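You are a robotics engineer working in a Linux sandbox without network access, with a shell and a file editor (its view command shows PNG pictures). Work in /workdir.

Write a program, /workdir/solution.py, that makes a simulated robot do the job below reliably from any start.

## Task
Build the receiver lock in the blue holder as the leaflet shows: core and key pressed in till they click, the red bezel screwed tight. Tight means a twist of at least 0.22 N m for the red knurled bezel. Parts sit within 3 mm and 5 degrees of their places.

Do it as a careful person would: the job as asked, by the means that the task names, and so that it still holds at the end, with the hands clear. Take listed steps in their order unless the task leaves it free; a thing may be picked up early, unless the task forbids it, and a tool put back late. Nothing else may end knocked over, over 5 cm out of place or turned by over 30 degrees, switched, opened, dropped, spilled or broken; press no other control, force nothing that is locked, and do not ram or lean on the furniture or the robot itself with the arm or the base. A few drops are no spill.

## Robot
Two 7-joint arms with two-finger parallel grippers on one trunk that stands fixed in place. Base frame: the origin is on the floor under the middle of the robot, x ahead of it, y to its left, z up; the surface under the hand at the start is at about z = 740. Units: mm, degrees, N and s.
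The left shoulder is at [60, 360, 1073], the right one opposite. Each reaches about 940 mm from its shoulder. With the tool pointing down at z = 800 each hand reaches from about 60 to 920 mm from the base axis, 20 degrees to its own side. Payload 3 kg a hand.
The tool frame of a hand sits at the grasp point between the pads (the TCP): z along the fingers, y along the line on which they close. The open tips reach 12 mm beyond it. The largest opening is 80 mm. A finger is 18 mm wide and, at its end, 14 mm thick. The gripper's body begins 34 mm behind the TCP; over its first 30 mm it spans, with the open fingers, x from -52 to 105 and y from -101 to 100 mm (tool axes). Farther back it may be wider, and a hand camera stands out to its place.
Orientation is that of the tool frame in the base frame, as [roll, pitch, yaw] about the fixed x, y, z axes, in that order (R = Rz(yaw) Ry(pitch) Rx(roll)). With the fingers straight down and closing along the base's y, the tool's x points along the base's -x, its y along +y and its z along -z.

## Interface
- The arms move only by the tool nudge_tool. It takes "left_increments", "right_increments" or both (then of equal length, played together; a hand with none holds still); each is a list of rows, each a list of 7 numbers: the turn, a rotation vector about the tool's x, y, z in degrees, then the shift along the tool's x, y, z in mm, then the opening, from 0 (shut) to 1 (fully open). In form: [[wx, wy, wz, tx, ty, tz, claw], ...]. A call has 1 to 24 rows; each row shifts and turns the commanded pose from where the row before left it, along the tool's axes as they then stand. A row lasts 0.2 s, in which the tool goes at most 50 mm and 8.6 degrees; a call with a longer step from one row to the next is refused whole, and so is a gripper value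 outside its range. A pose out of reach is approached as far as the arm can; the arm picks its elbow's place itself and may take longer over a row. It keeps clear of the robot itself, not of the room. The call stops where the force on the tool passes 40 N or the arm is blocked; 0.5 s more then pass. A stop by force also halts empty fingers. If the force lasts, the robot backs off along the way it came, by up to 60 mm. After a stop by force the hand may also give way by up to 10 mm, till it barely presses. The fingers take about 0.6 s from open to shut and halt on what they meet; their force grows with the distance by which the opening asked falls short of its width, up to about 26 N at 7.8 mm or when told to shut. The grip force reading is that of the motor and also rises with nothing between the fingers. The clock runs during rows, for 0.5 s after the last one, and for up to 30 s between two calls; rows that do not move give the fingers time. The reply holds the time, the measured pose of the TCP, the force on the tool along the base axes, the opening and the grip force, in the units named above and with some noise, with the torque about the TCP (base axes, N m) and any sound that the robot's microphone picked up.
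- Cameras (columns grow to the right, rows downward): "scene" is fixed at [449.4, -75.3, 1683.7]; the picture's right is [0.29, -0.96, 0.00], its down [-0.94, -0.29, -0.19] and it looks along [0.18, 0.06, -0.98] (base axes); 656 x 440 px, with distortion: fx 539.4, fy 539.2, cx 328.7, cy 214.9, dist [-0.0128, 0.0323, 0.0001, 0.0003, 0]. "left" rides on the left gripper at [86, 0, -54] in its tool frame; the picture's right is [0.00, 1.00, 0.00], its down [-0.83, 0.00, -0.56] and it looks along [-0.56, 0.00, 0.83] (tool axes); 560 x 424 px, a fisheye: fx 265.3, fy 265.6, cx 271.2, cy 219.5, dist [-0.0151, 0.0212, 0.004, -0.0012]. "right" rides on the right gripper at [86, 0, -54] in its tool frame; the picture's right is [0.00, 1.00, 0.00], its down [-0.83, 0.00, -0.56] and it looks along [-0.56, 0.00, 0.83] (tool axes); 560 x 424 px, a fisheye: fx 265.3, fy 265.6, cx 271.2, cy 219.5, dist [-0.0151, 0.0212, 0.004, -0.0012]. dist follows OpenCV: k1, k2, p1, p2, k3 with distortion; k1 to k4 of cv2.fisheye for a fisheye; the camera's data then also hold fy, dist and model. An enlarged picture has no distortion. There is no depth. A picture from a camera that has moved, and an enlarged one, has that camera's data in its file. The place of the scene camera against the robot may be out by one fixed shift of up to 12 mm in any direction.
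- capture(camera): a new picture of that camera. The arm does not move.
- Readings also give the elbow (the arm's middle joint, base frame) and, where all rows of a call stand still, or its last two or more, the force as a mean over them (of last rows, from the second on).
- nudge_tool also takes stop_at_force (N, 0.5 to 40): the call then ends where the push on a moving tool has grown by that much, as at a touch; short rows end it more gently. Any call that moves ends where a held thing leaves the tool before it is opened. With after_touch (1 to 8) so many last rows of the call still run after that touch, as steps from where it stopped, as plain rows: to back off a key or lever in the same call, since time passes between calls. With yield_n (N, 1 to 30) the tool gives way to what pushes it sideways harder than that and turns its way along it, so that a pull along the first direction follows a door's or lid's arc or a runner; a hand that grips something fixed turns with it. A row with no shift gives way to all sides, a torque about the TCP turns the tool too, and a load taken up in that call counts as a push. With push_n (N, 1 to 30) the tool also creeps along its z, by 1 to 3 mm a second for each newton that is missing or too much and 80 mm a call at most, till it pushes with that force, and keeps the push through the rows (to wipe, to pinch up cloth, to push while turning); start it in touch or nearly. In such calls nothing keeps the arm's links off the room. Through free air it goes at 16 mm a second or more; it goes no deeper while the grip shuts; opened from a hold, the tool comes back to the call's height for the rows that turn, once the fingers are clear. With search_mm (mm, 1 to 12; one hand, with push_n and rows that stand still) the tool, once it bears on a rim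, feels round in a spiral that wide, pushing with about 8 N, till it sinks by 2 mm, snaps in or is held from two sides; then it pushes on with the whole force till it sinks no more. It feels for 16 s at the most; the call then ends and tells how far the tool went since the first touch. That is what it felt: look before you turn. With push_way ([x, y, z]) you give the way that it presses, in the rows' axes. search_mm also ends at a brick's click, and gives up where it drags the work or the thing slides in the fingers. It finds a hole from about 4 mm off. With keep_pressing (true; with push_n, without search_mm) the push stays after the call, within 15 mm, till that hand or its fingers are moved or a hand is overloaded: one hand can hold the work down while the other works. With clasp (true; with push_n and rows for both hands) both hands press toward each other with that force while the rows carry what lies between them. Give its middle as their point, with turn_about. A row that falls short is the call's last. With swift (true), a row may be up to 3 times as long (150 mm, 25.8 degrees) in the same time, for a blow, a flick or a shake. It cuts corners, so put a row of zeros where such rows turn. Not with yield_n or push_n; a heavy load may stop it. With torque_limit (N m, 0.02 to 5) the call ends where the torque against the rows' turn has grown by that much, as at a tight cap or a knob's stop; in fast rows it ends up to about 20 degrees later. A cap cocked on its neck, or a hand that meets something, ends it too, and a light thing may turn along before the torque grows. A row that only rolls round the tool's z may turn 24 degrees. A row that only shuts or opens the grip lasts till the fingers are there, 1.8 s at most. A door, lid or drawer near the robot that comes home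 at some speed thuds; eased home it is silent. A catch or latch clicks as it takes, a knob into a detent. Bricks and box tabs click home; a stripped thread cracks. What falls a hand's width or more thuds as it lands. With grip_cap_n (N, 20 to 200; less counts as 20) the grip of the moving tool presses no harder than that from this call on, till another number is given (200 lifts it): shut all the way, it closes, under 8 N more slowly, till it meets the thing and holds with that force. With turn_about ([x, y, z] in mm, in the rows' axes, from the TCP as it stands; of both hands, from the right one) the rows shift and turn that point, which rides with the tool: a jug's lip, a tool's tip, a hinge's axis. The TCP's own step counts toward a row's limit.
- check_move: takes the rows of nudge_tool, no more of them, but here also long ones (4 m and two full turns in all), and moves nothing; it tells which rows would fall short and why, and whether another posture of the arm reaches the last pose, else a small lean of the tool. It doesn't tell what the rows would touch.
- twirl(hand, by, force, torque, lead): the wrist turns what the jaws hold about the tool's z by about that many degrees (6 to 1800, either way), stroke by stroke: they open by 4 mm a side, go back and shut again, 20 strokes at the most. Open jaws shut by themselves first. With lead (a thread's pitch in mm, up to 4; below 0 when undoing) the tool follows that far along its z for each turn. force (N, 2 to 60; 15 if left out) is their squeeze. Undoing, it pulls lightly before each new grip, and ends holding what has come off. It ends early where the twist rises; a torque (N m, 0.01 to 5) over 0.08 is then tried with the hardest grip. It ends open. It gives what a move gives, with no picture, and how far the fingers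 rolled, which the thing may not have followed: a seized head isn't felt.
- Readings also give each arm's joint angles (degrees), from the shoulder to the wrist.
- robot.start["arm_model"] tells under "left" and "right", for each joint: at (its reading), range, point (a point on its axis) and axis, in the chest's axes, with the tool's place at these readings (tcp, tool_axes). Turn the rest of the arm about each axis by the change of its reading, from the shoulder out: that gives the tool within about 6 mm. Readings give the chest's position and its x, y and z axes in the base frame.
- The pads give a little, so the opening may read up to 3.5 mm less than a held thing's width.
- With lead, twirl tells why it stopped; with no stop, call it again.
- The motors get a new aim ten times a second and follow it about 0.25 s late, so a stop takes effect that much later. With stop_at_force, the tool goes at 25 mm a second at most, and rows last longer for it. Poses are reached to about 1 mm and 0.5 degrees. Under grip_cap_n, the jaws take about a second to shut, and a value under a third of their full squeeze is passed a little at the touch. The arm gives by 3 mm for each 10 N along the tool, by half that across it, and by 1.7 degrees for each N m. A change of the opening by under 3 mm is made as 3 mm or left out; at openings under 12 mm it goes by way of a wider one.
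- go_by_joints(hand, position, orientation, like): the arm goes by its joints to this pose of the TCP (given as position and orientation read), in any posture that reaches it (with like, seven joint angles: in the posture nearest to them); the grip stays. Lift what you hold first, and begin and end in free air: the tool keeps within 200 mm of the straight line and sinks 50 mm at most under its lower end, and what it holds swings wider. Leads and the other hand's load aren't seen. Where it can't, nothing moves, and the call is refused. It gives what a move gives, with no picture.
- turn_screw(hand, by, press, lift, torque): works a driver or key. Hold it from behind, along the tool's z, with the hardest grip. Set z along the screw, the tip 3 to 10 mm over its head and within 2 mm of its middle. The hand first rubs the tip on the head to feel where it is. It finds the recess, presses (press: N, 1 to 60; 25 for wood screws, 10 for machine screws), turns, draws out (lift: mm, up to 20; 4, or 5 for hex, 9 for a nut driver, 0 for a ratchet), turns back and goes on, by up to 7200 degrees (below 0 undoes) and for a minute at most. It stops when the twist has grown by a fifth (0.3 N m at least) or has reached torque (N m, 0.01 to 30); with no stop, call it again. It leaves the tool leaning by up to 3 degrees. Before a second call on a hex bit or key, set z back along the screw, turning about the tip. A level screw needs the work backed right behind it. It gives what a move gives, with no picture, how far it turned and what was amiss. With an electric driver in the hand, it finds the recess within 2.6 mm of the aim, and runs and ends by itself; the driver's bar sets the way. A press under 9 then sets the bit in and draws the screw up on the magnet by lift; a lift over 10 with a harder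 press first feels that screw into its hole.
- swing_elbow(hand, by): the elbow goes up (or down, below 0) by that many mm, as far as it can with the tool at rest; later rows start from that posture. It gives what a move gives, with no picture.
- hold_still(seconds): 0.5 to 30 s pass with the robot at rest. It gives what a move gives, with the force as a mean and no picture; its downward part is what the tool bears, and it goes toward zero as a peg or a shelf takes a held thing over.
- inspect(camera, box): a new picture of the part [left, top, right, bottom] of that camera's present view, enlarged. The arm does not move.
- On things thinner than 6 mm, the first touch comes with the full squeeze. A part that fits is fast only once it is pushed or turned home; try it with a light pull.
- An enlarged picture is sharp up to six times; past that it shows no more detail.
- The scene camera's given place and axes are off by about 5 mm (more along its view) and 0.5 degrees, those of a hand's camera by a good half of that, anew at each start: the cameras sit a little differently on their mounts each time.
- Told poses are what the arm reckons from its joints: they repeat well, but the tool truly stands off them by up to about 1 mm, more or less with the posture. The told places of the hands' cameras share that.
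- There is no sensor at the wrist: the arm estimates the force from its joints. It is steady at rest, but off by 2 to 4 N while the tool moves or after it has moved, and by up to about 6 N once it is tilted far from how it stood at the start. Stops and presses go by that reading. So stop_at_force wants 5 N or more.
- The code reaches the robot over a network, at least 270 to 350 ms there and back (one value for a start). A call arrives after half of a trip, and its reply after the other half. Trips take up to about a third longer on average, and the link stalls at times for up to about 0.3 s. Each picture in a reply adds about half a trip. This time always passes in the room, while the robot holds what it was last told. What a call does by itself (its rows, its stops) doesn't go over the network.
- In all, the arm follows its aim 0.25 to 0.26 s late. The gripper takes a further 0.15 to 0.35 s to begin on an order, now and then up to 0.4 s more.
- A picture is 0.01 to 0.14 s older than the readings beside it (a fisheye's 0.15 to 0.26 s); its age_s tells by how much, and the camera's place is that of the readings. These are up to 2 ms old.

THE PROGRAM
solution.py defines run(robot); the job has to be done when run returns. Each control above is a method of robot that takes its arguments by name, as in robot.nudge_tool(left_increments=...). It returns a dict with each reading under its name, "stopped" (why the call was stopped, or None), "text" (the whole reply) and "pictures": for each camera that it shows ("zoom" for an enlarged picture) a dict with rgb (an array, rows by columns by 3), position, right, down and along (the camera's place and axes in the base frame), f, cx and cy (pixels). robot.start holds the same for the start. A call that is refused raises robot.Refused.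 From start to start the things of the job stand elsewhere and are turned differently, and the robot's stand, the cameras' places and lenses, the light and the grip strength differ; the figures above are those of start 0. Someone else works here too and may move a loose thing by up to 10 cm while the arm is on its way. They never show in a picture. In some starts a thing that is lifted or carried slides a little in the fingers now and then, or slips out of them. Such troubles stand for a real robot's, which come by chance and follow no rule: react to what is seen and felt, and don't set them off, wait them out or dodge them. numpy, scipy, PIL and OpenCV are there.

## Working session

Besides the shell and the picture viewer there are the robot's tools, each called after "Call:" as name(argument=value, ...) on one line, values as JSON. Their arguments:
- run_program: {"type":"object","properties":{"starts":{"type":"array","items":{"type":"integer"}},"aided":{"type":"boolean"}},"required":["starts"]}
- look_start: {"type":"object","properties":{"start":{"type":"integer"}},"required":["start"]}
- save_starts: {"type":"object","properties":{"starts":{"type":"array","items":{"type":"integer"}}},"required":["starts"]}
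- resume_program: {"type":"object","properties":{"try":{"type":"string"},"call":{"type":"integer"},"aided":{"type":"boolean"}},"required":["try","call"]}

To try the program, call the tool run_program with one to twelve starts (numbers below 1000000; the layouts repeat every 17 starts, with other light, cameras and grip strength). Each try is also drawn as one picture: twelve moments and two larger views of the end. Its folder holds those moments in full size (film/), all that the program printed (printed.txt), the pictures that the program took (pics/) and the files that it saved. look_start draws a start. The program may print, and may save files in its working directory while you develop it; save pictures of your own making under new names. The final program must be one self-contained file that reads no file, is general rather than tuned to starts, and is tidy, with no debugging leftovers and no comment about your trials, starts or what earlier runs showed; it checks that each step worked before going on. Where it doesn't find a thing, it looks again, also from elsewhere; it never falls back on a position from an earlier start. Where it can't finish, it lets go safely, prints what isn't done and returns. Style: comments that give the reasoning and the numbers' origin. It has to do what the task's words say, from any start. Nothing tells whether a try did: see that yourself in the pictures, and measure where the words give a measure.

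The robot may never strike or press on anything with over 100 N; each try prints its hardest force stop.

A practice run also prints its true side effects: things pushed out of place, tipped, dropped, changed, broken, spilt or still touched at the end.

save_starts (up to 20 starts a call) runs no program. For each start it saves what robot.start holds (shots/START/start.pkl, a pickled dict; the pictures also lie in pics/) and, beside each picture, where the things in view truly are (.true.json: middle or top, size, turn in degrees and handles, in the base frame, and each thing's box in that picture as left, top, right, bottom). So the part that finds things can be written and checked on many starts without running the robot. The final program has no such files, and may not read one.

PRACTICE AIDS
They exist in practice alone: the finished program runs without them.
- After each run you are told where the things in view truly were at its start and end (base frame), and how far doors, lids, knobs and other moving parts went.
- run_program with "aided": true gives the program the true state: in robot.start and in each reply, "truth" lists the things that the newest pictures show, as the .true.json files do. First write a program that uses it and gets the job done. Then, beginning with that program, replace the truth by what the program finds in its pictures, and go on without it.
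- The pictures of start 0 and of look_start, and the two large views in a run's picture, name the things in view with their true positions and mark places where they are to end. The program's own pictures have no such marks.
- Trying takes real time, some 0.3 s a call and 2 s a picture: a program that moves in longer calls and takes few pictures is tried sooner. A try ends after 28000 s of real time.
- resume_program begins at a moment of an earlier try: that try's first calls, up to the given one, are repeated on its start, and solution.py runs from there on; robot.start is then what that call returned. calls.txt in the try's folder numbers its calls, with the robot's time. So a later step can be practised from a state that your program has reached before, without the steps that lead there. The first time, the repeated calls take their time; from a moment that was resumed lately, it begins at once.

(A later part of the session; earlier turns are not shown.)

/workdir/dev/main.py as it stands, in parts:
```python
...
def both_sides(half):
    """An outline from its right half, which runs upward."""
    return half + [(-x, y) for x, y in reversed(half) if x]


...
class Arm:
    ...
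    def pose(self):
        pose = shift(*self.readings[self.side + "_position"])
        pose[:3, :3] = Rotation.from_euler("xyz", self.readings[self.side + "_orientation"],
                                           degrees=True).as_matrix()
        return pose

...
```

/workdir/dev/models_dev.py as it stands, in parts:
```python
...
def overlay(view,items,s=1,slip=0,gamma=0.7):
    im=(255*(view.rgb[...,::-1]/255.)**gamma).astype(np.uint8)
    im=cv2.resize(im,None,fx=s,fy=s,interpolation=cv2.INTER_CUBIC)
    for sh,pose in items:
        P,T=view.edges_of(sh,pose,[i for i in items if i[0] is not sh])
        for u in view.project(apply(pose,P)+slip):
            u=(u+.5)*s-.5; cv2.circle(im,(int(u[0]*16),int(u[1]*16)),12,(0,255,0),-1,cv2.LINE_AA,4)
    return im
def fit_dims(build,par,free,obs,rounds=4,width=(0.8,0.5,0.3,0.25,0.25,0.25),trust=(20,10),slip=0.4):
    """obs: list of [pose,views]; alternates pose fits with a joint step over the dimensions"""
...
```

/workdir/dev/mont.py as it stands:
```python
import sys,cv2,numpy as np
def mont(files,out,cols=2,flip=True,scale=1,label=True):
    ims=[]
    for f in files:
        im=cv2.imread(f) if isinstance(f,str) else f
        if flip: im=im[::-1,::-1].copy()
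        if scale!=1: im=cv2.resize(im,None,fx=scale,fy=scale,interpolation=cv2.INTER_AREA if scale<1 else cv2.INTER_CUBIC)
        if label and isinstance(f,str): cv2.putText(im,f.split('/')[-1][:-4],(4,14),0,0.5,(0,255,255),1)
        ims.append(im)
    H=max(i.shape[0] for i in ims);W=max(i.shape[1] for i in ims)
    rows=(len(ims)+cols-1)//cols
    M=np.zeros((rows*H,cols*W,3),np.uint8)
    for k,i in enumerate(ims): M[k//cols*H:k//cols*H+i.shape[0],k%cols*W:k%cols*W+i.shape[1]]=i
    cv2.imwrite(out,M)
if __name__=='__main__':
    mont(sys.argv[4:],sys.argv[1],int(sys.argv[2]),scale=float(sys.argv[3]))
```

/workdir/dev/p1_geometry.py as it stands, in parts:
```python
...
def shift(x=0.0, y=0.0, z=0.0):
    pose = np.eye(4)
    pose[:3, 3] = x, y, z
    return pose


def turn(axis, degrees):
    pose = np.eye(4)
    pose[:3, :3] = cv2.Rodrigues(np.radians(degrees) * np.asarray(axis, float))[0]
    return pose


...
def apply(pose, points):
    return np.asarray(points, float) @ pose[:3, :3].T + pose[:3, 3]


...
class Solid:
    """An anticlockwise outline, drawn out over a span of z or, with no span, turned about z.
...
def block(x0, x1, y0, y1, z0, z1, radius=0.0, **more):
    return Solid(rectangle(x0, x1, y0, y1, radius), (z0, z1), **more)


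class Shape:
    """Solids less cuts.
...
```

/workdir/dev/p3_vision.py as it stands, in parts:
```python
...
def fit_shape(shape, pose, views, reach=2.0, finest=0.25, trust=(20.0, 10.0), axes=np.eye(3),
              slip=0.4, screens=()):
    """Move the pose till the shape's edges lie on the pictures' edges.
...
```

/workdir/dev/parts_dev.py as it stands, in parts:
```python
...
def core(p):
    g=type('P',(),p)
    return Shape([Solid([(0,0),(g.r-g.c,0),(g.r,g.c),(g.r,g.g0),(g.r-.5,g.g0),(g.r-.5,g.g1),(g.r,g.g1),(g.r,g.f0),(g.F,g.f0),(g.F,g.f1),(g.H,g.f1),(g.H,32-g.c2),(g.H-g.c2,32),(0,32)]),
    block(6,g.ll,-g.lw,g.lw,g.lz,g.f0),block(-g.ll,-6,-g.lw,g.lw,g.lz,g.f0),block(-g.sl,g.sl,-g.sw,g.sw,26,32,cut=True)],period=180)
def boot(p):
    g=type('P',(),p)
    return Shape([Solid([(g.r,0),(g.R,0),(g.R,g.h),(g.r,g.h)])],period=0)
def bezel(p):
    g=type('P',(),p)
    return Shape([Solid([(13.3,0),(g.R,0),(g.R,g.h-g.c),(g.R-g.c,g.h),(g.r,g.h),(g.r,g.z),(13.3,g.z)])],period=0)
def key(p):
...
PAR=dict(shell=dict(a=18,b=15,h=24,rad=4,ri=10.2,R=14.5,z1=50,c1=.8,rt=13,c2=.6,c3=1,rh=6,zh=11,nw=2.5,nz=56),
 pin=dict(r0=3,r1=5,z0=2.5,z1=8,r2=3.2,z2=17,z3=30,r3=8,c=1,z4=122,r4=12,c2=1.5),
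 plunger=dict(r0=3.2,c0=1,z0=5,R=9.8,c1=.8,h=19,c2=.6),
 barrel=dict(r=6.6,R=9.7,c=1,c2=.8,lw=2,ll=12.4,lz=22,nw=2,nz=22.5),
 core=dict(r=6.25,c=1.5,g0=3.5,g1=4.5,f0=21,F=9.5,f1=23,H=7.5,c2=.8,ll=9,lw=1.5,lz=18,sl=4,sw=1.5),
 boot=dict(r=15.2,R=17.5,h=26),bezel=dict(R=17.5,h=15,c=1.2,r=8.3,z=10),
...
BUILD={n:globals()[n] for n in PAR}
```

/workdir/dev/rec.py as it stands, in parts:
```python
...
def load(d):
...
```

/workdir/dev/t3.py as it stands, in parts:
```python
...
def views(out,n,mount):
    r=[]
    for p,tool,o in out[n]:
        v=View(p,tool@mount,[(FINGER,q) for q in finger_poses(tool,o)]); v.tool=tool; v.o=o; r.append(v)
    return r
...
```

View /workdir/tmp/parts5.png

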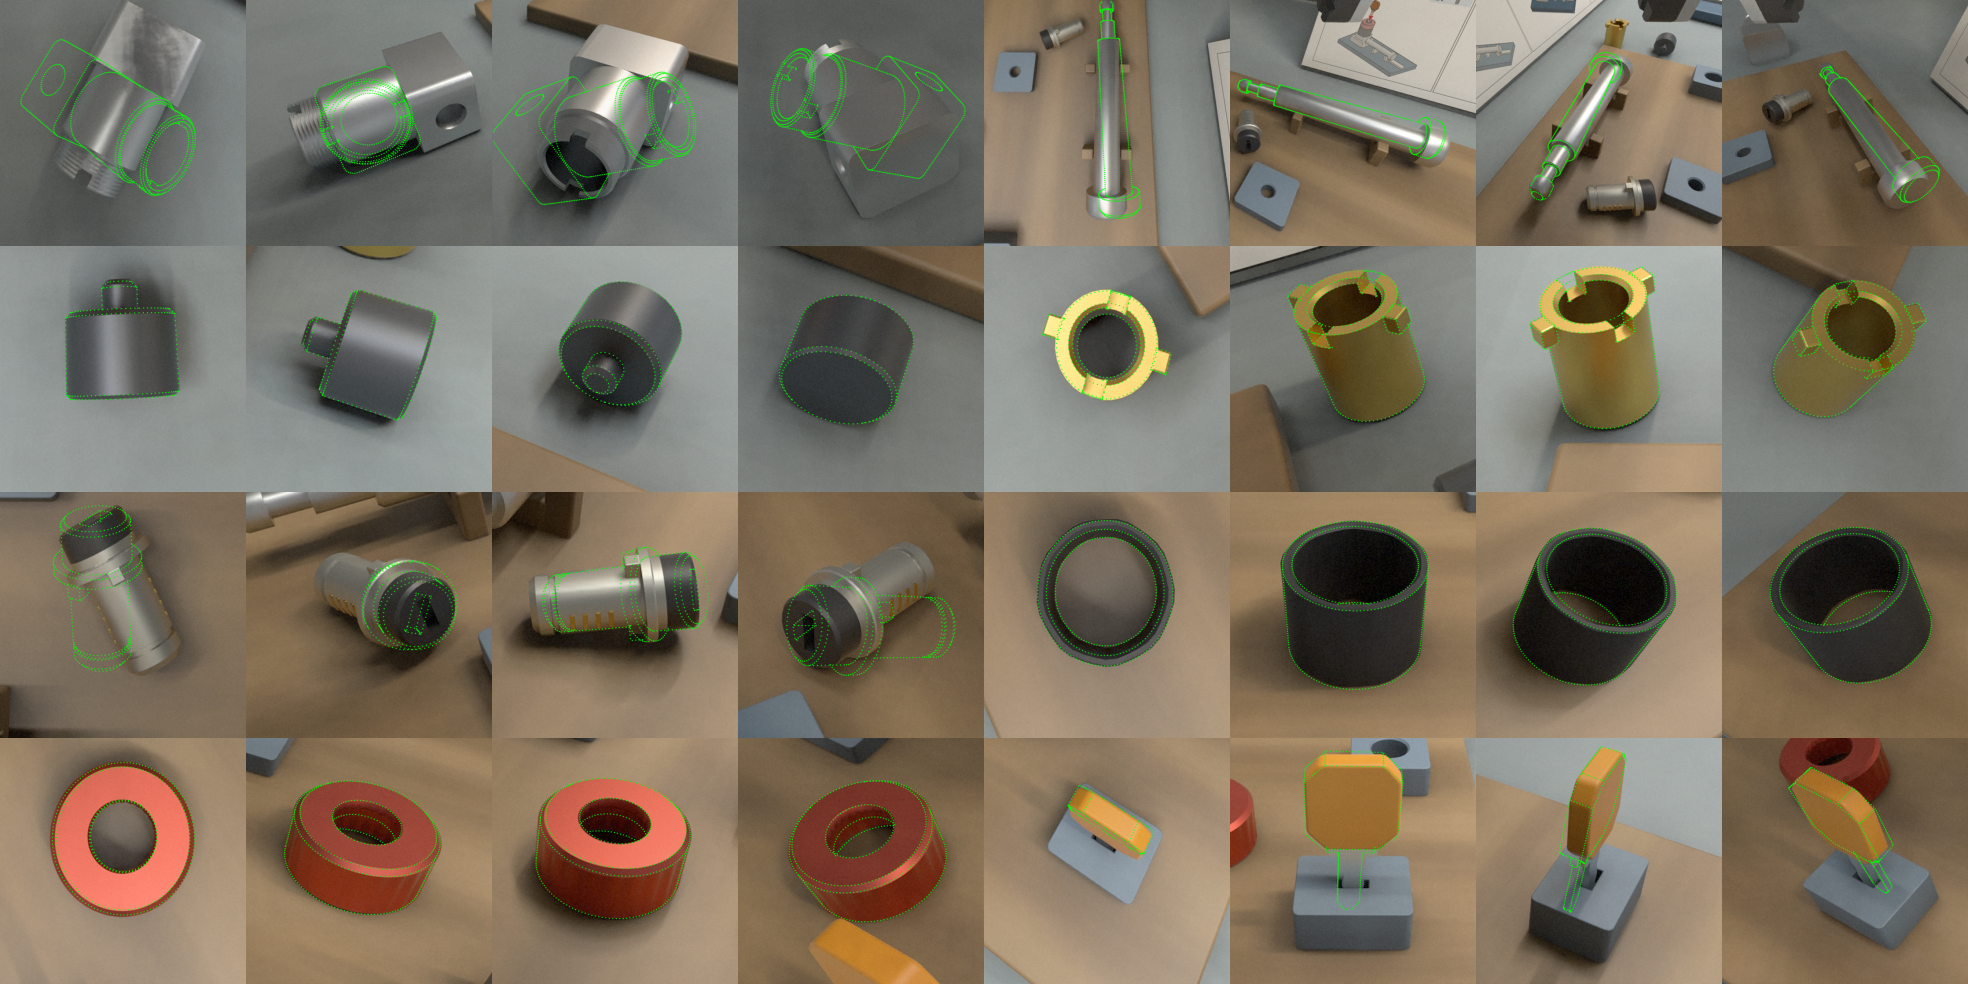

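```bash
cd /workdir && cat > dev/t7.py <<'EOF'
from t3 import *
from parts_dev import *
import json
res=pickle.load(open('tmp/poses.pkl','rb')); D={s:pickle.load(open(f'runs/009_start{s}/data.pkl','rb')) for s in (5,8)}
V={(s,n):views(D[s][1],n,np.load(f'tmp/mount{s}b.npy')) for s in D for n in PAR}
for s,n,tilts,rolls,az in ((5,'shell',[90],[0,90],range(0,360,10)),(5,'pin',[90],[0],[0,2,180]),(8,'pin',[90],[0],[0,1,180]),(5,'core',[80],[0,45,90,135],range(0,360,15)),(5,'key',[0],[0],[90]),(8,'key',[0],[0],[90])):
    sh=BUILD[n](PAR[n]); c=D[s][0][n]['centre']
    F=[fit_shape(sh,shift(*c)@turn(Z,a)@turn(X,t)@turn(Z,r)@shift(*-sh.middle),V[s,n],reach=3,finest=.5) for a in az for t in tilts for r in rolls]
    f=max(F,key=lambda f:f.share); res[s,n]=f.pose; print(s,n,f.share,f.pose[:3,2])
FREE=dict(shell='h ri R z1 c1 rt c2 c3 rh zh nw nz a b'.split(),pin='r0 r1 z0 z1 r2 z2 z3 r3 c z4 r4 c2'.split(),plunger=list(PAR['plunger']),barrel=list(PAR['barrel']),core=list(PAR['core']),boot=list(PAR['boot']),bezel='R h c r z'.split(),key='W c0 c1 z t b s S bt'.split())
ims=[]
for n in PAR:
    obs=[[res[s,n],V[s,n]] for s in D]; print(n)
    PAR[n]=fit_dims(BUILD[n],PAR[n],FREE[n],obs,rounds=6,width=(1.0,.8,.6,.4,.3,.25))
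    sh=BUILD[n](PAR[n])
    for s,o in zip(D,obs):
        f=fit_shape(sh,o[0],o[1],reach=.6); res[s,n]=f.pose; print(s,f.share,apply(f.pose,sh.middle)-D[s][0][n]['centre'],f.pose[:3,2],np.abs(f.slips).max())
        ims+=[overlay(v,[(sh,f.pose)],slip=f.slips[i]) for i,v in enumerate(o[1])]
json.dump(PAR,open('tmp/par.json','w')); pickle.dump(res,open('tmp/poses2.pkl','wb')); pickle.dump(ims,open('tmp/ims.pkl','wb'))
mont([ims[k] for k in (0,1,2,4,5,6,9,10,13)],'tmp/a.png',3)
EOF
python3 dev/t7.py | grep -v "^[0-3] "
```

```text
5 shell 0.5621116581385432 [-0.03  1.   -0.  ]
5 pin 0.5337509512649268 [-0. -1.  0.]
8 pin 0.6153779221294061 [ 0. -1.  0.]
5 core 0.5649304182034071 [-0.87 -0.46  0.18]
5 key 0.5087642939152583 [0.04 0.   1.  ]
8 key 0.5451254595877987 [ 0.04 -0.01  1.  ]
shell
4 0.655 {'h': 24.02, 'ri': 10.11, 'R': 14.96, 'z1': 50.02, 'c1': 1.0, 'rt': 12.89, 'c2': 0.71, 'c3': 0.79, 'rh': 6.04, 'zh': 10.98, 'nw': 2.46, 'nz': 55.83, 'a': 18.0, 'b': 15.04}
5 0.635 {'h': 24.02, 'ri': 10.1, 'R': 14.96, 'z1': 50.0, 'c1': 1.0, 'rt': 12.9, 'c2': 0.72, 'c3': 0.79, 'rh': 6.03, 'zh': 10.98, 'nw': 2.46, 'nz': 55.82, 'a': 18.0, 'b': 15.04}
5 0.5745385323083665 [-0.16 -0.45  0.63] [-0.03  1.   -0.  ] 0.5194171163853629
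8 0.6920143954371316 [ 0.23 -0.04  1.3 ] [-0. -0.  1.] 0.4885245030986364
pin
4 0.617 {'r0': 3.58, 'r1': 4.99, 'z0': 1.99, 'z1': 7.48, 'r2': 3.21, 'z2': 16.59, 'z3': 30.35, 'r3': 8.0, 'c': 0.75, 'z4': 119.89, 'r4': 11.92, 'c2': 1.62}
5 0.599 {'r0': 3.58, 'r1': 4.99, 'z0': 1.98, 'z1': 7.48, 'r2': 3.21, 'z2': 16.59, 'z3': 30.38, 'r3': 8.0, 'c': 0.82, 'z4': 119.88, 'r4': 11.92, 'c2': 1.68}
5 0.5547186389800864 [-0.34 -0.17  0.27] [-0. -1.  0.] 0.3427601483973633
8 0.6530779751872341 [0.11 0.01 0.81] [-0. -1.  0.] 0.3458168653679943
plunger
4 0.788 {'r0': 3.2, 'c0': 1.0, 'z0': 5.3, 'R': 9.86, 'c1': 0.98, 'h': 19.35, 'c2': 0.23}
5 0.771 {'r0': 3.2, 'c0': 1.0, 'z0': 5.3, 'R': 9.86, 'c1': 0.98, 'h': 19.32, 'c2': 0.17}
5 0.6796347932464383 [-0.88  0.36  0.1 ] [ 0.04 -1.   -0.  ] 0.48802219130716545
8 0.8604777294638455 [ 0.34 -0.21  0.94] [ 0.  0. -1.] 0.3861366734896555
barrel
4 0.698 {'r': 6.53, 'R': 9.89, 'c': 1.03, 'c2': 0.82, 'lw': 1.9, 'll': 12.29, 'lz': 22.29, 'nw': 1.99, 'nz': 22.5}
5 0.681 {'r': 6.53, 'R': 9.9, 'c': 1.02, 'c2': 0.82, 'lw': 1.91, 'll': 12.29, 'lz': 22.26, 'nw': 1.99, 'nz': 22.5}
5 0.6916546570114429 [0.02 0.01 0.04] [0. 0. 1.] 0.45647215954114734
8 0.6713031822925153 [ 0.18 -0.54  0.6 ] [ 0.02  1.   -0.  ] 0.3007966935186287
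core
4 0.664 {'r': 6.21, 'c': 1.36, 'g0': 4.02, 'g1': 5.02, 'f0': 21.99, 'F': 9.51, 'f1': 23.75, 'H': 7.44, 'c2': 0.61, 'll': 9.35, 'lw': 1.41, 'lz': 19.04, 'sl': 4.04, 'sw': 1.35}
5 0.656 {'r': 6.21, 'c': 1.36, 'g0': 4.01, 'g1': 5.09, 'f0': 21.99, 'F': 9.51, 'f1': 23.75, 'H': 7.46, 'c2': 0.63, 'll': 9.36, 'lw': 1.41, 'lz': 19.04, 'sl': 4.04, 'sw': 1.35}
5 0.5948528436063816 [-0.2  -0.27  0.25] [-0.87 -0.46  0.18] 0.18902290290904458
8 0.7210693226508607 [ 0.35 -0.48  1.29] [0.08 0.96 0.27] 0.4719092324850269
boot
4 0.671 {'r': 15.29, 'R': 17.86, 'h': 24.53}
5 0.622 {'r': 15.3, 'R': 17.85, 'h': 24.53}
5 0.6009673777269396 [-0.31  0.21  0.46] [-0. -0.  1.] 0.5425235069540216
8 0.6446418299624708 [0.53 0.16 0.05] [ 0.   -0.01  1.  ] 0.751260314634146
bezel
4 0.822 {'R': 18.03, 'h': 14.37, 'c': 1.41, 'r': 8.54, 'z': 10.43}
5 0.808 {'R': 18.02, 'h': 14.38, 'c': 1.4, 'r': 8.53, 'z': 10.69}
5 0.783614571305581 [-0.32  0.16  1.4 ] [0. 0. 1.] 0.34553019782637423
8 0.8366008759887951 [ 0.21 -0.    1.88] [0. 0. 1.] 0.8119064986753478
key
4 0.609 {'W': 11.77, 'c0': 4.98, 'c1': 4.24, 'z': 28.16, 't': 2.87, 'b': 3.08, 's': 24.15, 'S': 6.55, 'bt': 1.03}
5 0.58 {'W': 11.76, 'c0': 5.0, 'c1': 4.23, 'z': 28.16, 't': 2.87, 'b': 3.07, 's': 24.19, 'S': 6.57, 'bt': 1.03}
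5 0.576187042544312 [0.15 0.05 0.37] [0.05 0.   1.  ] 0.19208082769336893
8 0.5839093256779619 [0.64 0.17 0.56] [ 0.05 -0.    1.  ] 0.39590071996241133
```

View /workdir/tmp/a.png

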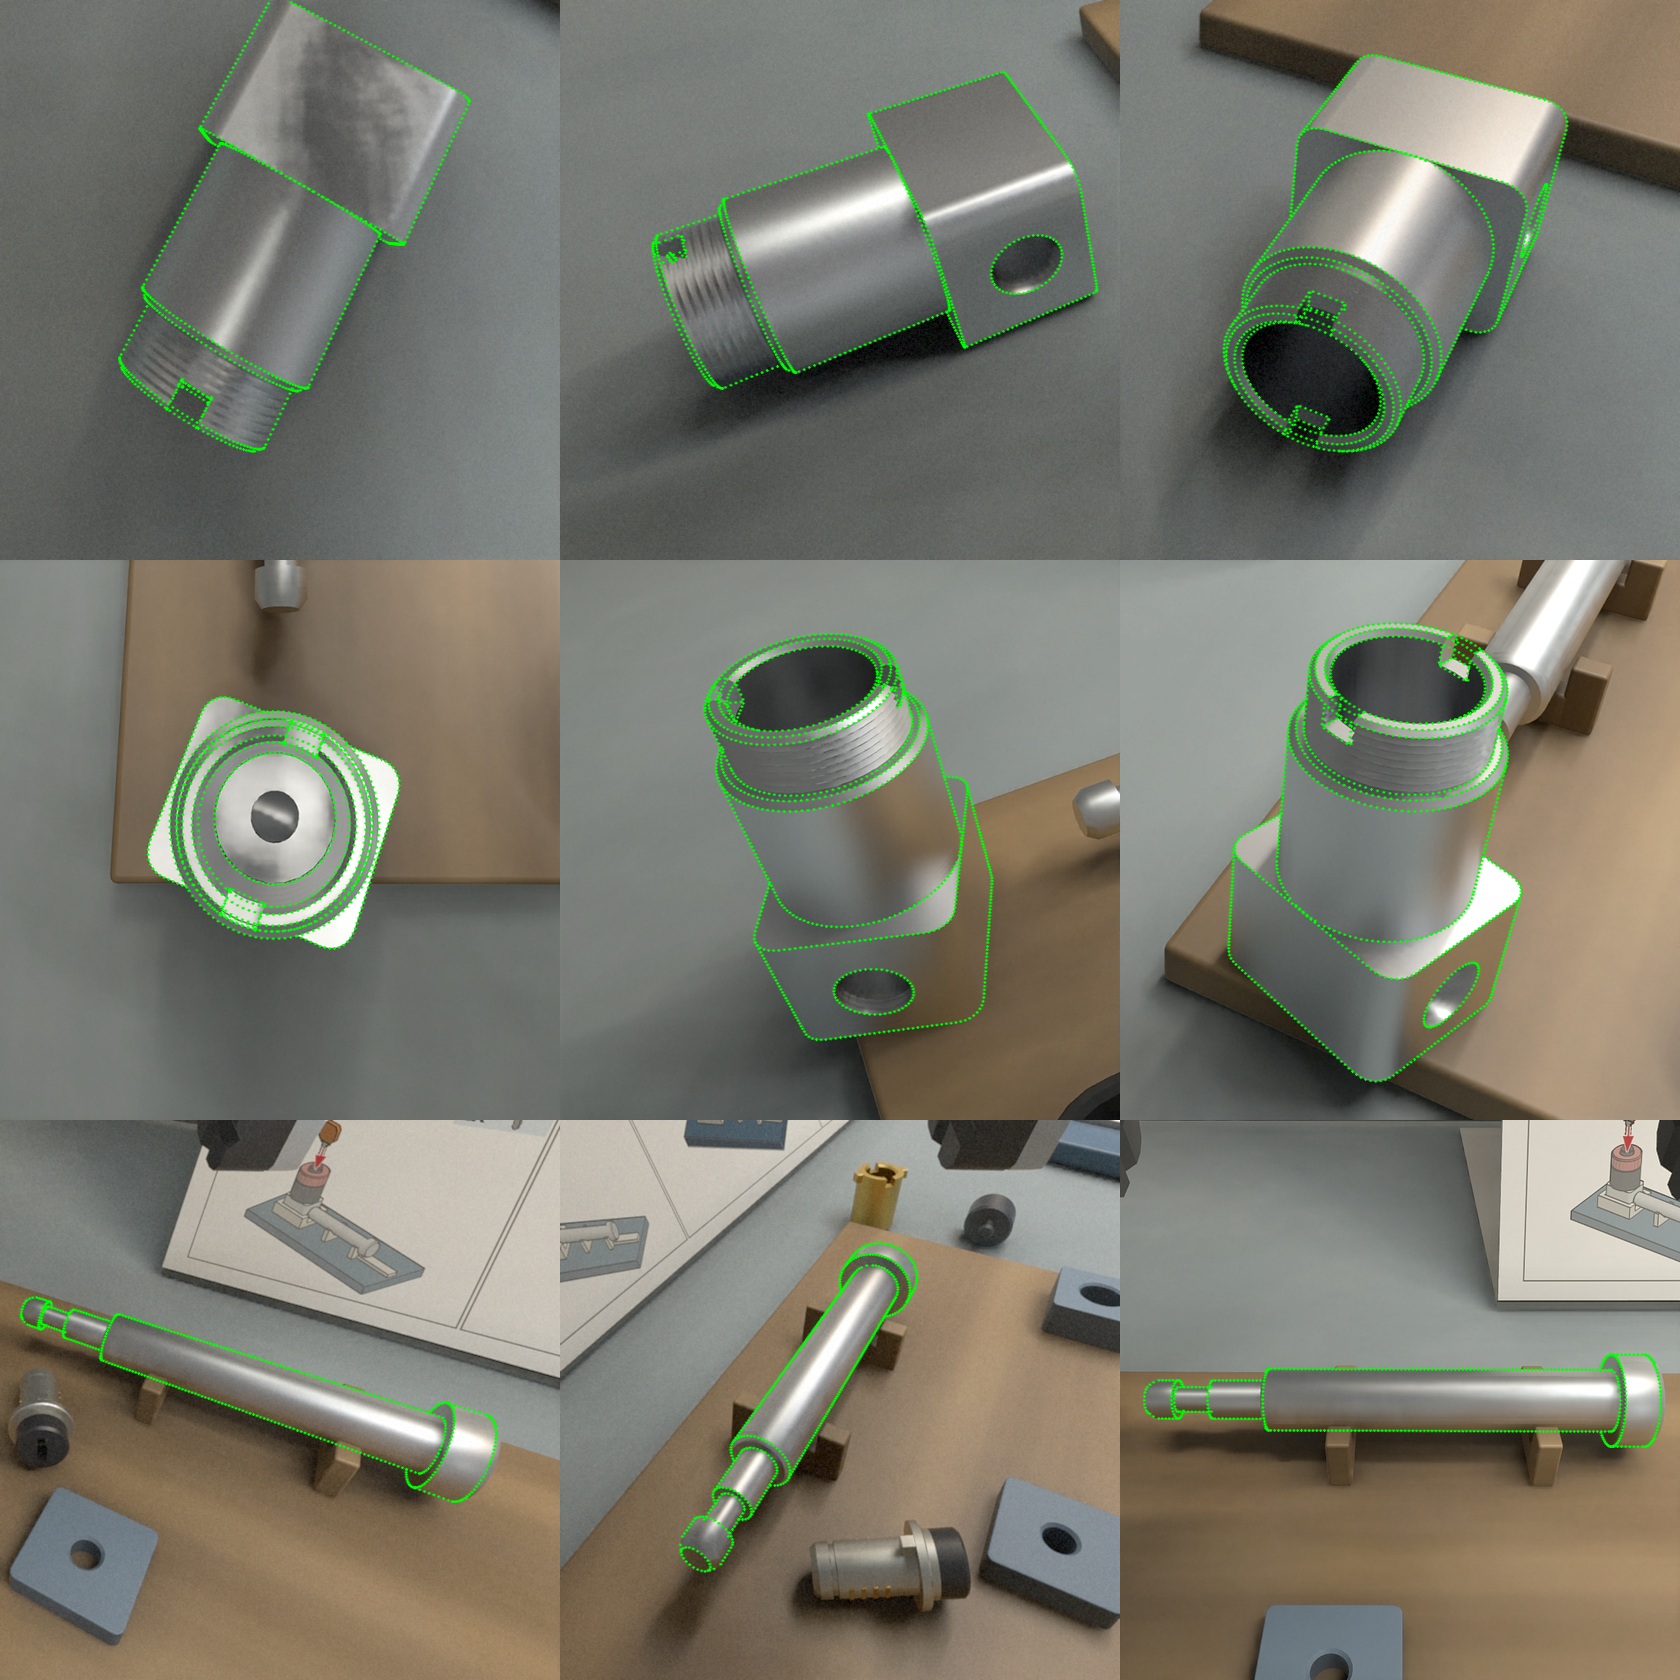

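```bash
cd /workdir && python3 - <<'EOF'
import sys,pickle; sys.path.insert(0,'dev')
from mont import mont
ims=pickle.load(open('tmp/ims.pkl','rb'))
mont([ims[k][40:520,40:520] for k in (16,17,28,30,33,34,40,41,49,50,57,58)],'tmp/a.png',4)
EOF
```

```text
(no output)
```

View /workdir/tmp/a.png

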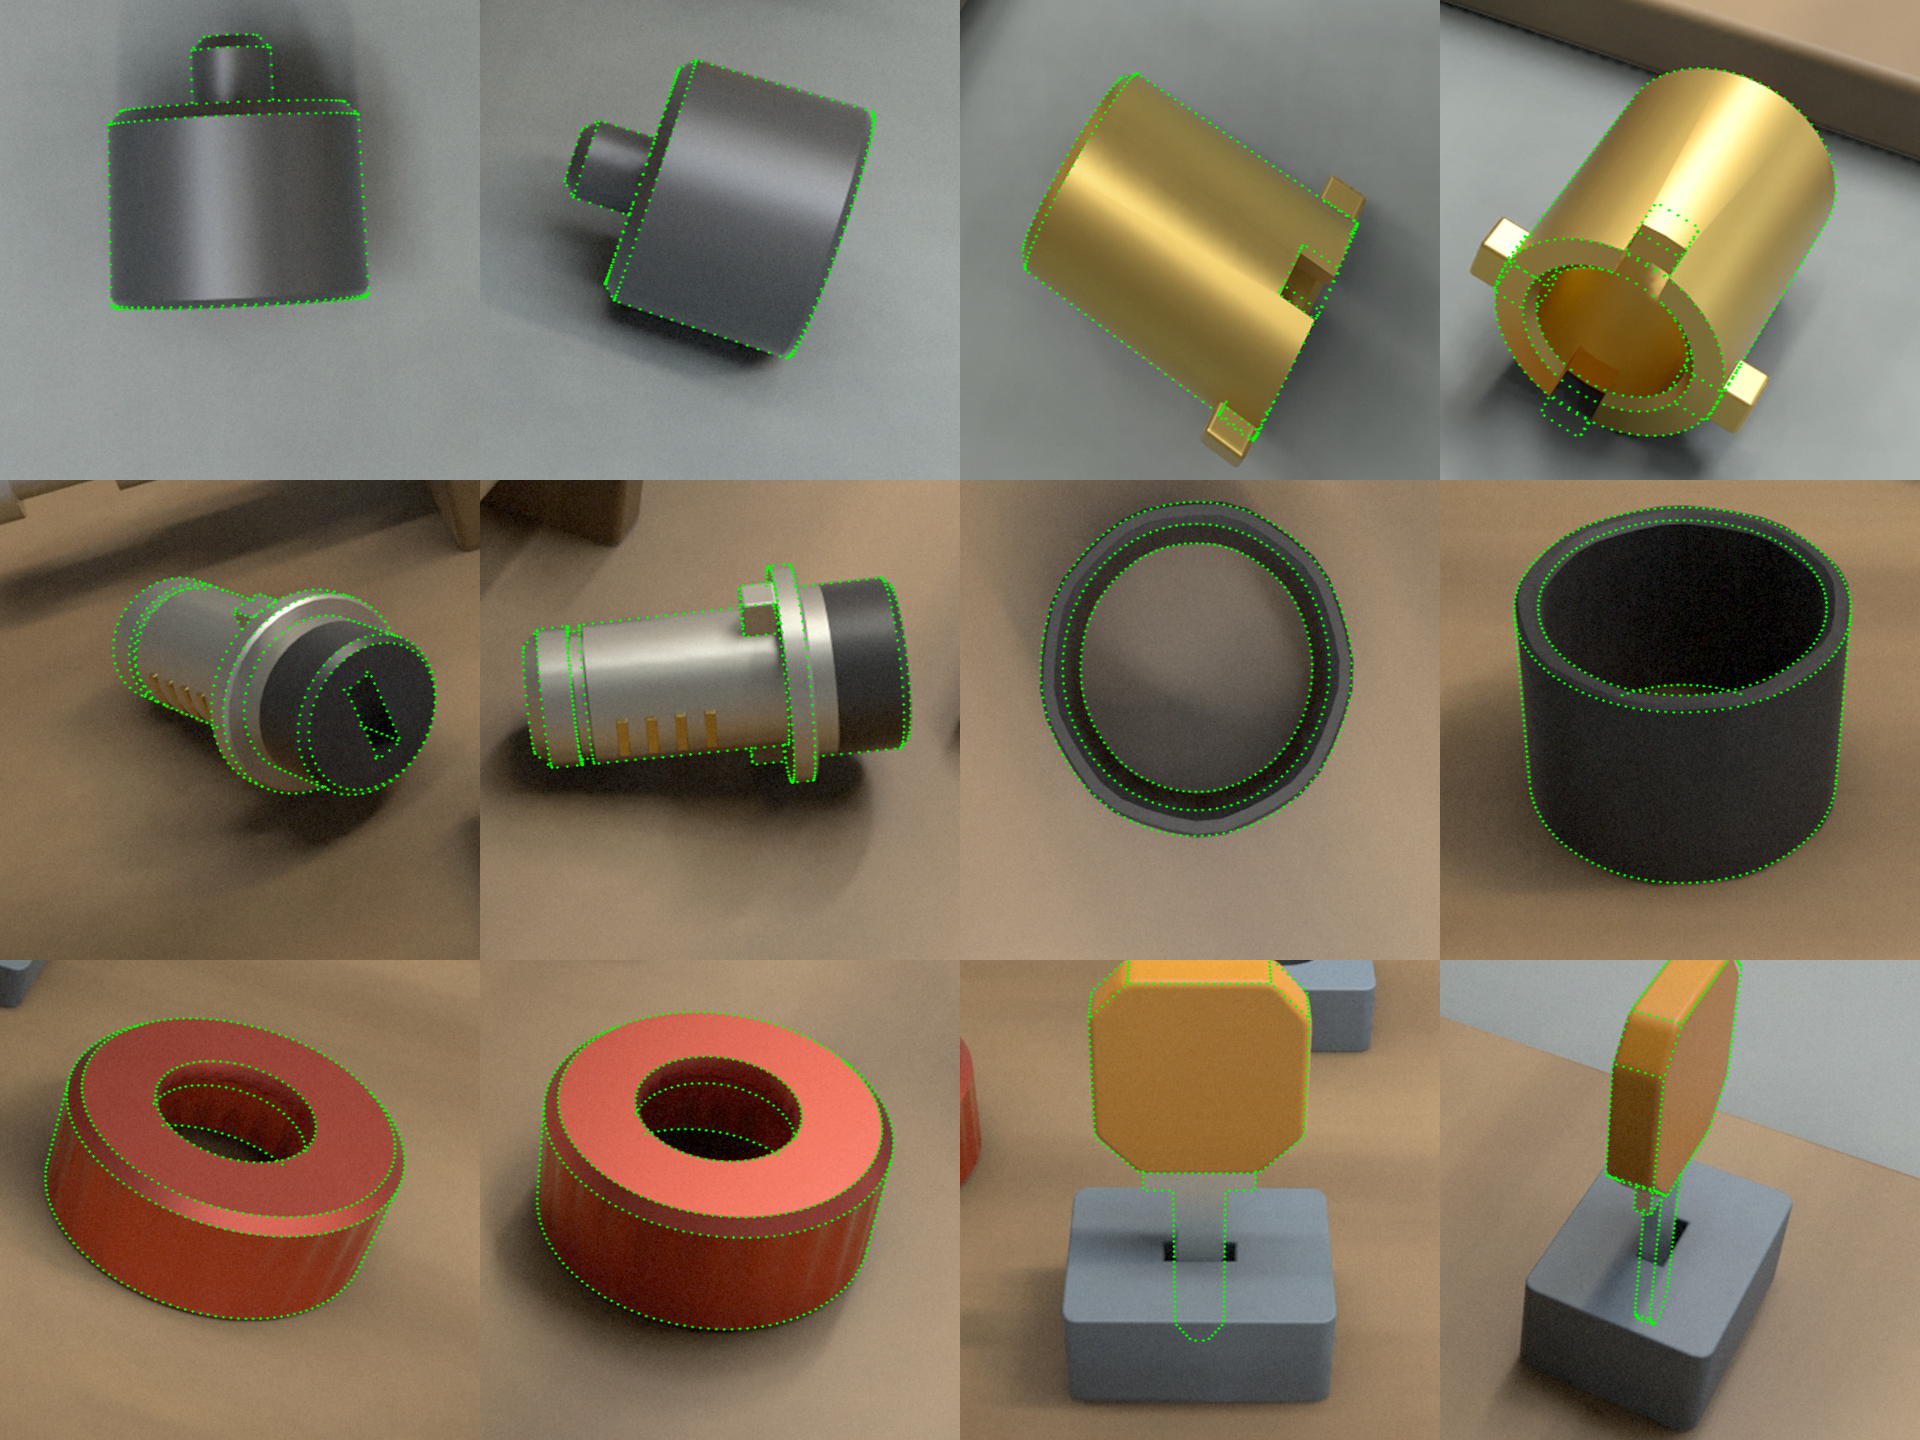

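```bash
cd /workdir && python3 - <<'EOF'
s=open('dev/parts_dev.py').read()
s=s.replace("(g.F,g.f1),(g.H,g.f1),(g.H,32-g.c2)","(g.F,g.f1),(g.H+.1,g.f1),(g.H+.1,g.k),(g.H-.1,g.k),(g.H-.1,32-g.c2)")
s=s.replace("[(g.r,0),(g.R,0),(g.R,g.h),(g.r,g.h)]","[(g.r,g.c),(g.r+g.c,0),(g.R-g.c2,0),(g.R,g.c2),(g.R,g.h-g.c2),(g.R-g.c2,g.h),(g.r+g.c,g.h),(g.r,g.h-g.c)]")
s=s.replace("[(13.3,0),(g.R,0),(g.R,g.h-g.c)","[(13.3,0),(g.R-g.c0,0),(g.R,g.c0),(g.R,g.h-g.c)")
s+='''
def board(p):
    g=type('P',(),p)
    def rest(x): return Solid(both_sides([(g.rw,g.h),(g.rw,g.rt),(g.ri,g.rt),(0,g.rb)]),(x-g.rd,x+g.rd),shift(y=g.ry)@ALONG_X)
    return Shape([block(-g.L,g.L,-g.W,g.W,0,g.h),block(g.kx-g.ka,g.kx+g.ka,g.ky-g.kb,g.ky+g.kb,g.h,g.kh),block(g.cx-g.ca,g.cx+g.ca,g.cy-g.ca,g.cy+g.ca,g.h,g.ch),
      block(g.px-g.pa,g.px+g.pa,g.py-g.pa,g.py+g.pa,g.h,g.ph),rest(g.r1),rest(g.r2)],1.5)
BP=dict(L=120,W=110,h=9,kx=75,ky=-65,ka=15,kb=11,kh=23,cx=75,cy=10,ca=14,ch=21,px=-22,py=10,pa=14,ph=15,r1=-22,r2=28,ry=78,rw=13,rt=24,ri=10,rb=14,rd=3)
'''
open('dev/parts_dev.py','w').write(s)
EOF
cat > dev/t8.py <<'EOF'
from t3 import *
from parts_dev import *
import json
PAR=json.load(open('tmp/par.json'))
res=pickle.load(open('tmp/poses2.pkl','rb')); D={s:pickle.load(open(f'runs/009_start{s}/data.pkl','rb')) for s in (5,8)}
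V={(s,n):views(D[s][1],n,np.load(f'tmp/mount{s}b.npy')) for s in D for n in D[s][1]}
res[8,'barrel']=res[8,'barrel']@turn(Z,90)
PAR['core']['k']=26; PAR['boot'].update(c=.8,c2=.6,h=25.6); PAR['bezel'].update(c0=.7,h=15,z=12.5); PAR['plunger'].update(c2=.7,h=19.3)
ims=[]
for n,fr in dict(barrel=list(PAR['barrel']),core='k H c2 f1'.split(),boot='r R h c'.split(),bezel='z c0 c r R'.split(),plunger='h c2 z0'.split()).items():
    obs=[[res[s,n],V[s,n]] for s in D]; print(n)
    PAR[n]=fit_dims(BUILD[n],PAR[n],fr,obs,rounds=4,width=(.5,.4,.3,.25))
    sh=BUILD[n](PAR[n])
    for s,o in zip(D,obs):
        f=fit_shape(sh,o[0],o[1],reach=.6); res[s,n]=f.pose; print(s,f.share,apply(f.pose,sh.middle)-D[s][0][n]['centre'],f.pose[:3,2],np.abs(f.slips).max())
sh=board(BP)
for s in D:
    t=D[s][0]['board']; f=fit_shape(sh,shift(*t['centre'][:2],740)@turn(Z,t['yaw']),V[s,'board'],reach=2,finest=.8,trust=((.01,.01,1),.5))
    print(f.pose[:3,3]); ims+=[overlay(v,[(sh,f.pose)],s=1.2) for v in V[s,'board'][:2]]
    ims.append(overlay(V[s,'leaflet'][0],[(LEAFLET,shift(919,-183,740)@turn(Z,-90))] if s==8 else [],s=1.2))
mont(ims,'tmp/a.png',3)
EOF
python3 dev/t8.py | grep -v "^[0-2] "; python3 - <<'EOF'
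import json,glob
for k in range(17):
    T={}
    for f in glob.glob(f'/workdir/shots/{k}/pics/*.true.json'):
        d=json.load(open(f)); d=d if isinstance(d,list) else d.get('things',d)
        for t in d: T[t['name'].split()[-1]]=t
    print(k,[(n,T[n]['centre'],T[n]['yaw']) for n in ('board','leaflet','holder') if n in T],[n for n in T if n not in 'board leaflet holder shell pin plunger barrel core boot bezel key'])
EOF
```

```text
barrel
3 0.734 {'r': 6.53, 'R': 9.91, 'c': 1.03, 'c2': 0.82, 'lw': 1.83, 'll': 12.36, 'lz': 22.02, 'nw': 1.98, 'nz': 22.52}
5 0.6945172986533806 [0.04 0.   0.  ] [0. 0. 1.] 0.49383900722298785
8 0.7720810998203158 [ 0.21 -0.55  0.55] [ 0.02  1.   -0.  ] 0.2993807198136796
core
3 0.674 {'k': 26.02, 'H': 7.52, 'c2': 0.67, 'f1': 23.73}
5 0.6176541358308267 [-0.2  -0.26  0.27] [-0.87 -0.46  0.18] 0.18360853451394235
8 0.7305586281384672 [ 0.33 -0.48  1.32] [0.08 0.96 0.27] 0.4836879074500629
boot
3 0.675 {'r': 15.2, 'R': 17.94, 'h': 25.92, 'c': 1.02}
5 0.6557672900479943 [-0.08  0.24  0.14] [0. 0. 1.] 0.5327221542239294
8 0.6969126474938601 [0.38 0.32 0.55] [ 0. -0.  1.] 0.6584811314112611
bezel
3 0.814 {'z': 12.55, 'c0': 0.53, 'c': 1.4, 'r': 8.55, 'R': 18.04}
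5 0.7862676066301848 [-0.24  0.15  0.91] [0. 0. 1.] 0.33771798890736604
8 0.8299418649471991 [0.29 0.   1.38] [0. 0. 1.] 0.8062339642072507
plunger
3 0.787 {'h': 19.33, 'c2': 0.6, 'z0': 5.31}
5 0.7339337761957295 [-0.89  0.38  0.13] [ 0.04 -1.    0.  ] 0.44437954928571627
8 0.8474906932126363 [ 0.33 -0.29  0.98] [ 0. -0. -1.] 0.3615434047717625
[714.97 104.54 739.08]
[665.37  54.84 739.53]
0 [('board', [647.0, 163.0, 752.0], -95.0), ('holder', [632.0, -125.0, 756.0], -170.0)] []
1 [('board', [713.0, 154.0, 752.0], -84.0), ('holder', [700.0, -174.0, 756.0], 11.0)] ['t-shirt']
2 [('board', [715.0, 255.0, 752.0], -90.0), ('holder', [740.0, -118.0, 756.0], 90.0)] []
3 [('board', [651.0, 54.0, 752.0], -88.0), ('holder', [663.0, -221.0, 756.0], -53.0)] []
4 [('board', [642.0, 113.0, 752.0], -98.0), ('leaflet', [913.0, -105.0, 873.0], -92.0), ('holder', [638.0, -205.0, 756.0], 18.0)] []
5 [('board', [715.0, 105.0, 752.0], -90.0), ('holder', [655.0, -177.0, 756.0], -11.0)] []
6 [('board', [665.0, 205.0, 752.0], -90.0), ('holder', [622.0, -81.0, 756.0], -17.0)] []
7 [('board', [670.0, 115.0, 752.0], -94.0), ('holder', [605.0, -240.0, 756.0], 44.0)] []
8 [('board', [665.0, 55.0, 752.0], -90.0), ('leaflet', [919.0, -183.0, 873.0], -90.0), ('holder', [606.0, -201.0, 756.0], -73.0)] []
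9 [('board', [665.0, 255.0, 752.0], -90.0), ('holder', [658.0, -65.0, 756.0], 16.0)] []
10 [('board', [765.0, 155.0, 752.0], -90.0), ('holder', [732.0, -124.0, 756.0], -50.0)] ['t-shirt']
11 [('board', [715.0, 105.0, 752.0], -90.0), ('holder', [711.0, -179.0, 756.0], 131.0)] []
12 [('board', [665.0, 205.0, 752.0], -90.0), ('leaflet', [909.0, 17.0, 873.0], -88.0), ('holder', [625.0, -143.0, 756.0], -36.0)] []
13 [('board', [658.0, 151.0, 752.0], -85.0), ('holder', [662.0, -140.0, 756.0], -179.0)] []
14 [('board', [772.0, 255.0, 752.0], -90.0), ('holder', [781.0, -32.0, 756.0], 96.0)] []
15 [('board', [665.0, 155.0, 752.0], -90.0), ('holder', [613.0, -129.0, 756.0], 78.0)] []
16 [('board', [715.0, 258.0, 752.0], -86.0), ('leaflet', [959.0, 50.0, 873.0], -92.0), ('holder', [681.0, -28.0, 756.0], -140.0)] []
```

View /workdir/tmp/a.png

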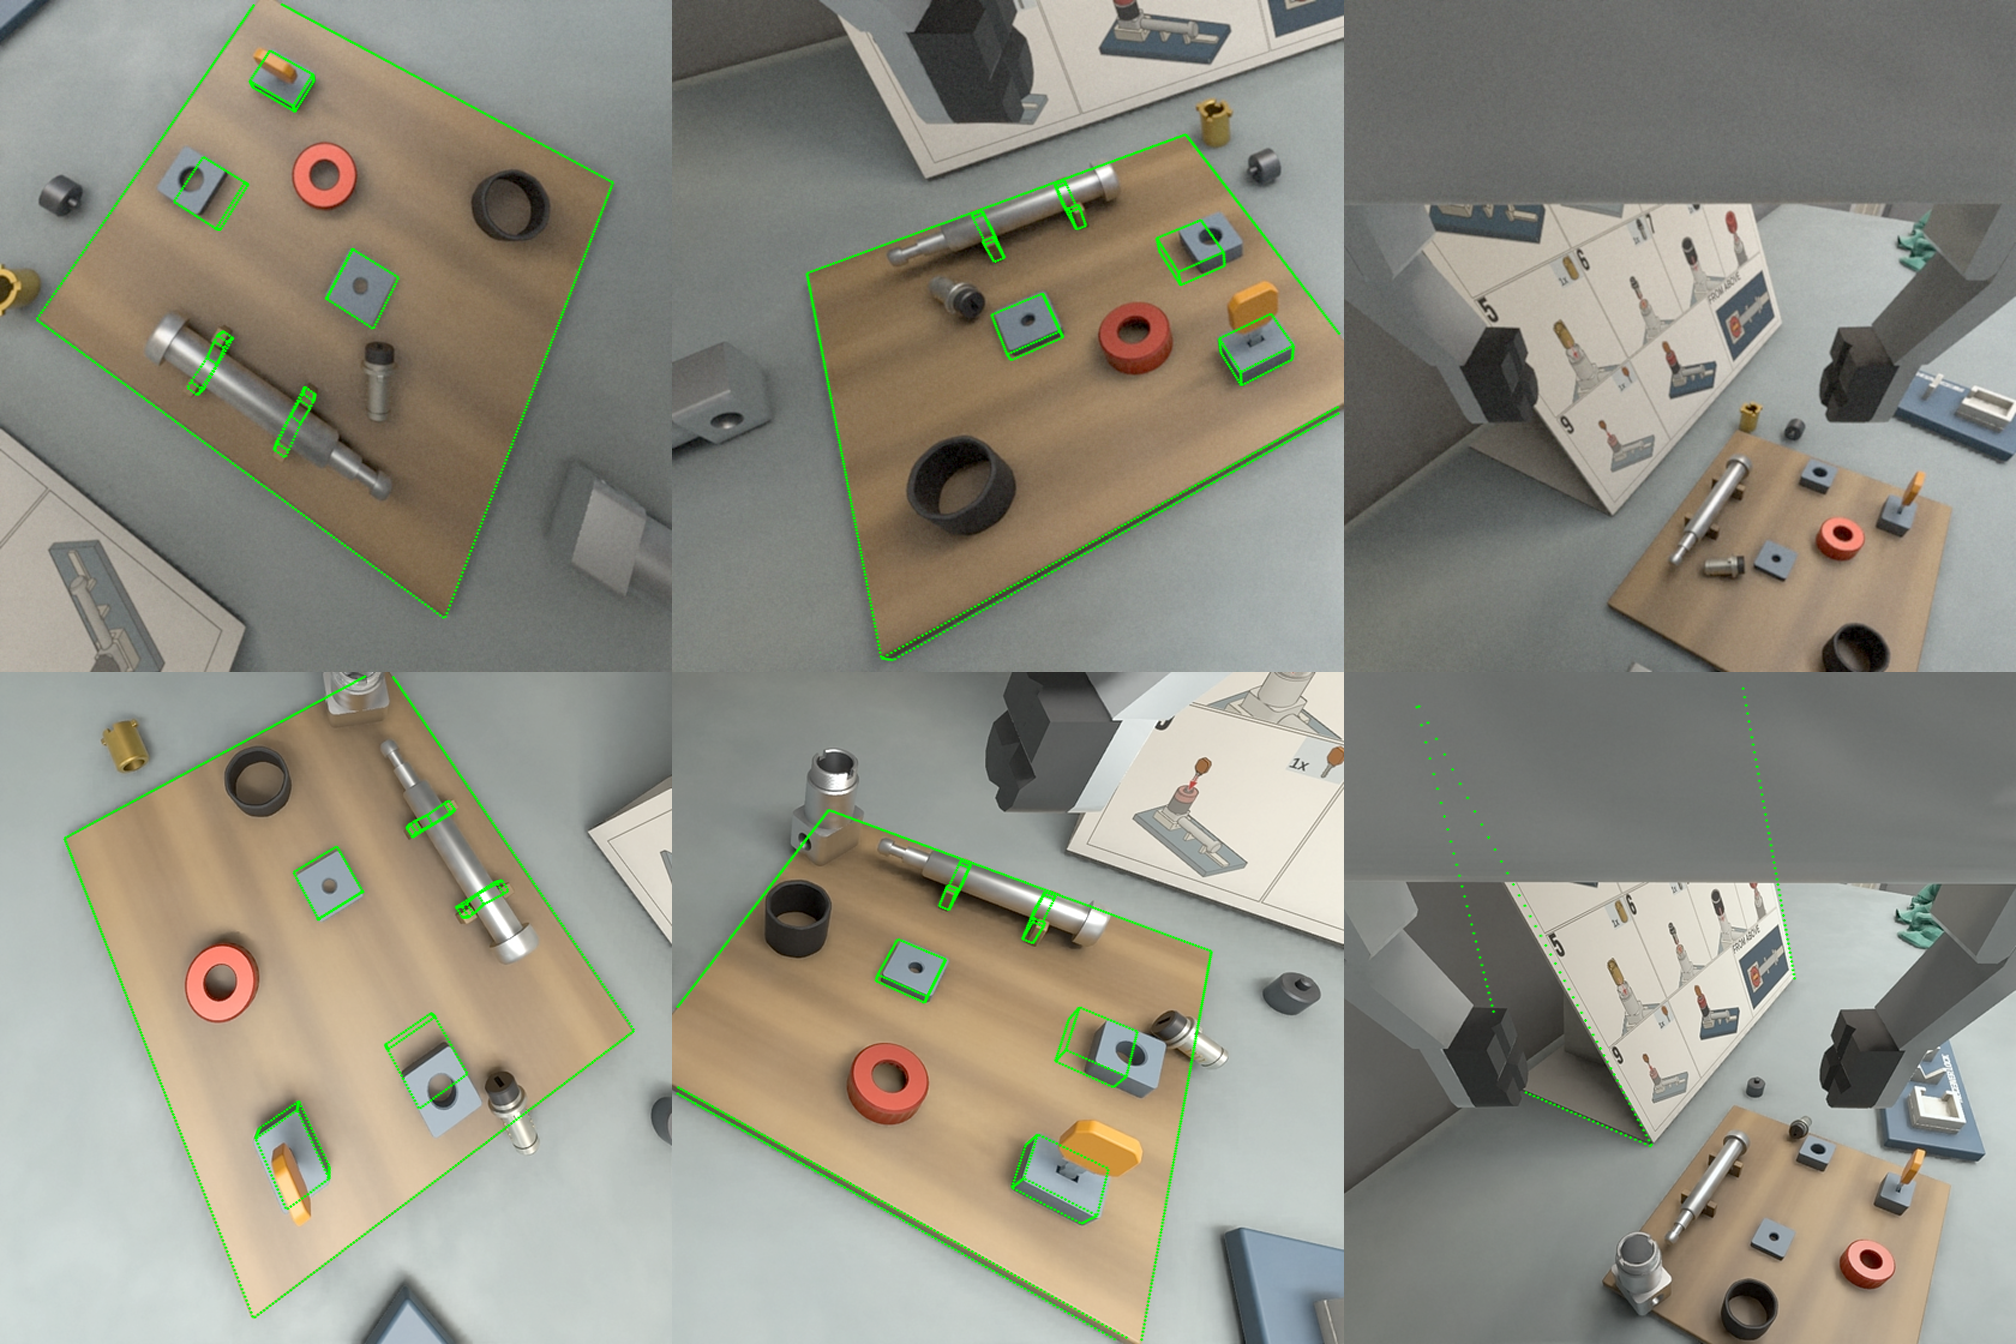

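```bash
cd /workdir && cat > dev/t9.py <<'EOF'
from t3 import *
from parts_dev import *
D={s:pickle.load(open(f'runs/009_start{s}/data.pkl','rb')) for s in (5,8)}
V={(s,n):views(D[s][1],n,np.load(f'tmp/mount{s}b.npy')) for s in D for n in D[s][1]}
BP.update(cx=90,cy=12,ca=13,pa=13,h=9.5)
obs=[[shift(*D[s][0]['board']['centre'][:2],740)@turn(Z,-90),V[s,'board']+V[s,'pin']+V[s,'key'][:3]] for s in D]
P=fit_dims(board,BP,list(BP),obs,rounds=6,width=(2,1.5,1,.7,.5),trust=(.3,2))
print([o[0][:3,3] for o in obs])
EOF
python3 dev/t9.py | tail -2
```

```text
5 0.594 {'L': 119.51, 'W': 109.76, 'h': 8.29, 'kx': 74.69, 'ky': -65.17, 'ka': 15.96, 'kb': 11.9, 'kh': 22.5, 'cx': 87.86, 'cy': 9.88, 'ca': 13.87, 'ch': 20.29, 'px': -20.25, 'py': 9.87, 'pa': 13.93, 'ph': 15.48, 'r1': -22.15, 'r2': 29.9, 'ry': 77.91, 'rw': 15.74, 'rt': 23.35, 'ri': 8.97, 'rb': 12.79, 'rd': 2.8}
[array([714.74, 104.7 , 740.74]), array([665.3 ,  54.8 , 741.11])]
```

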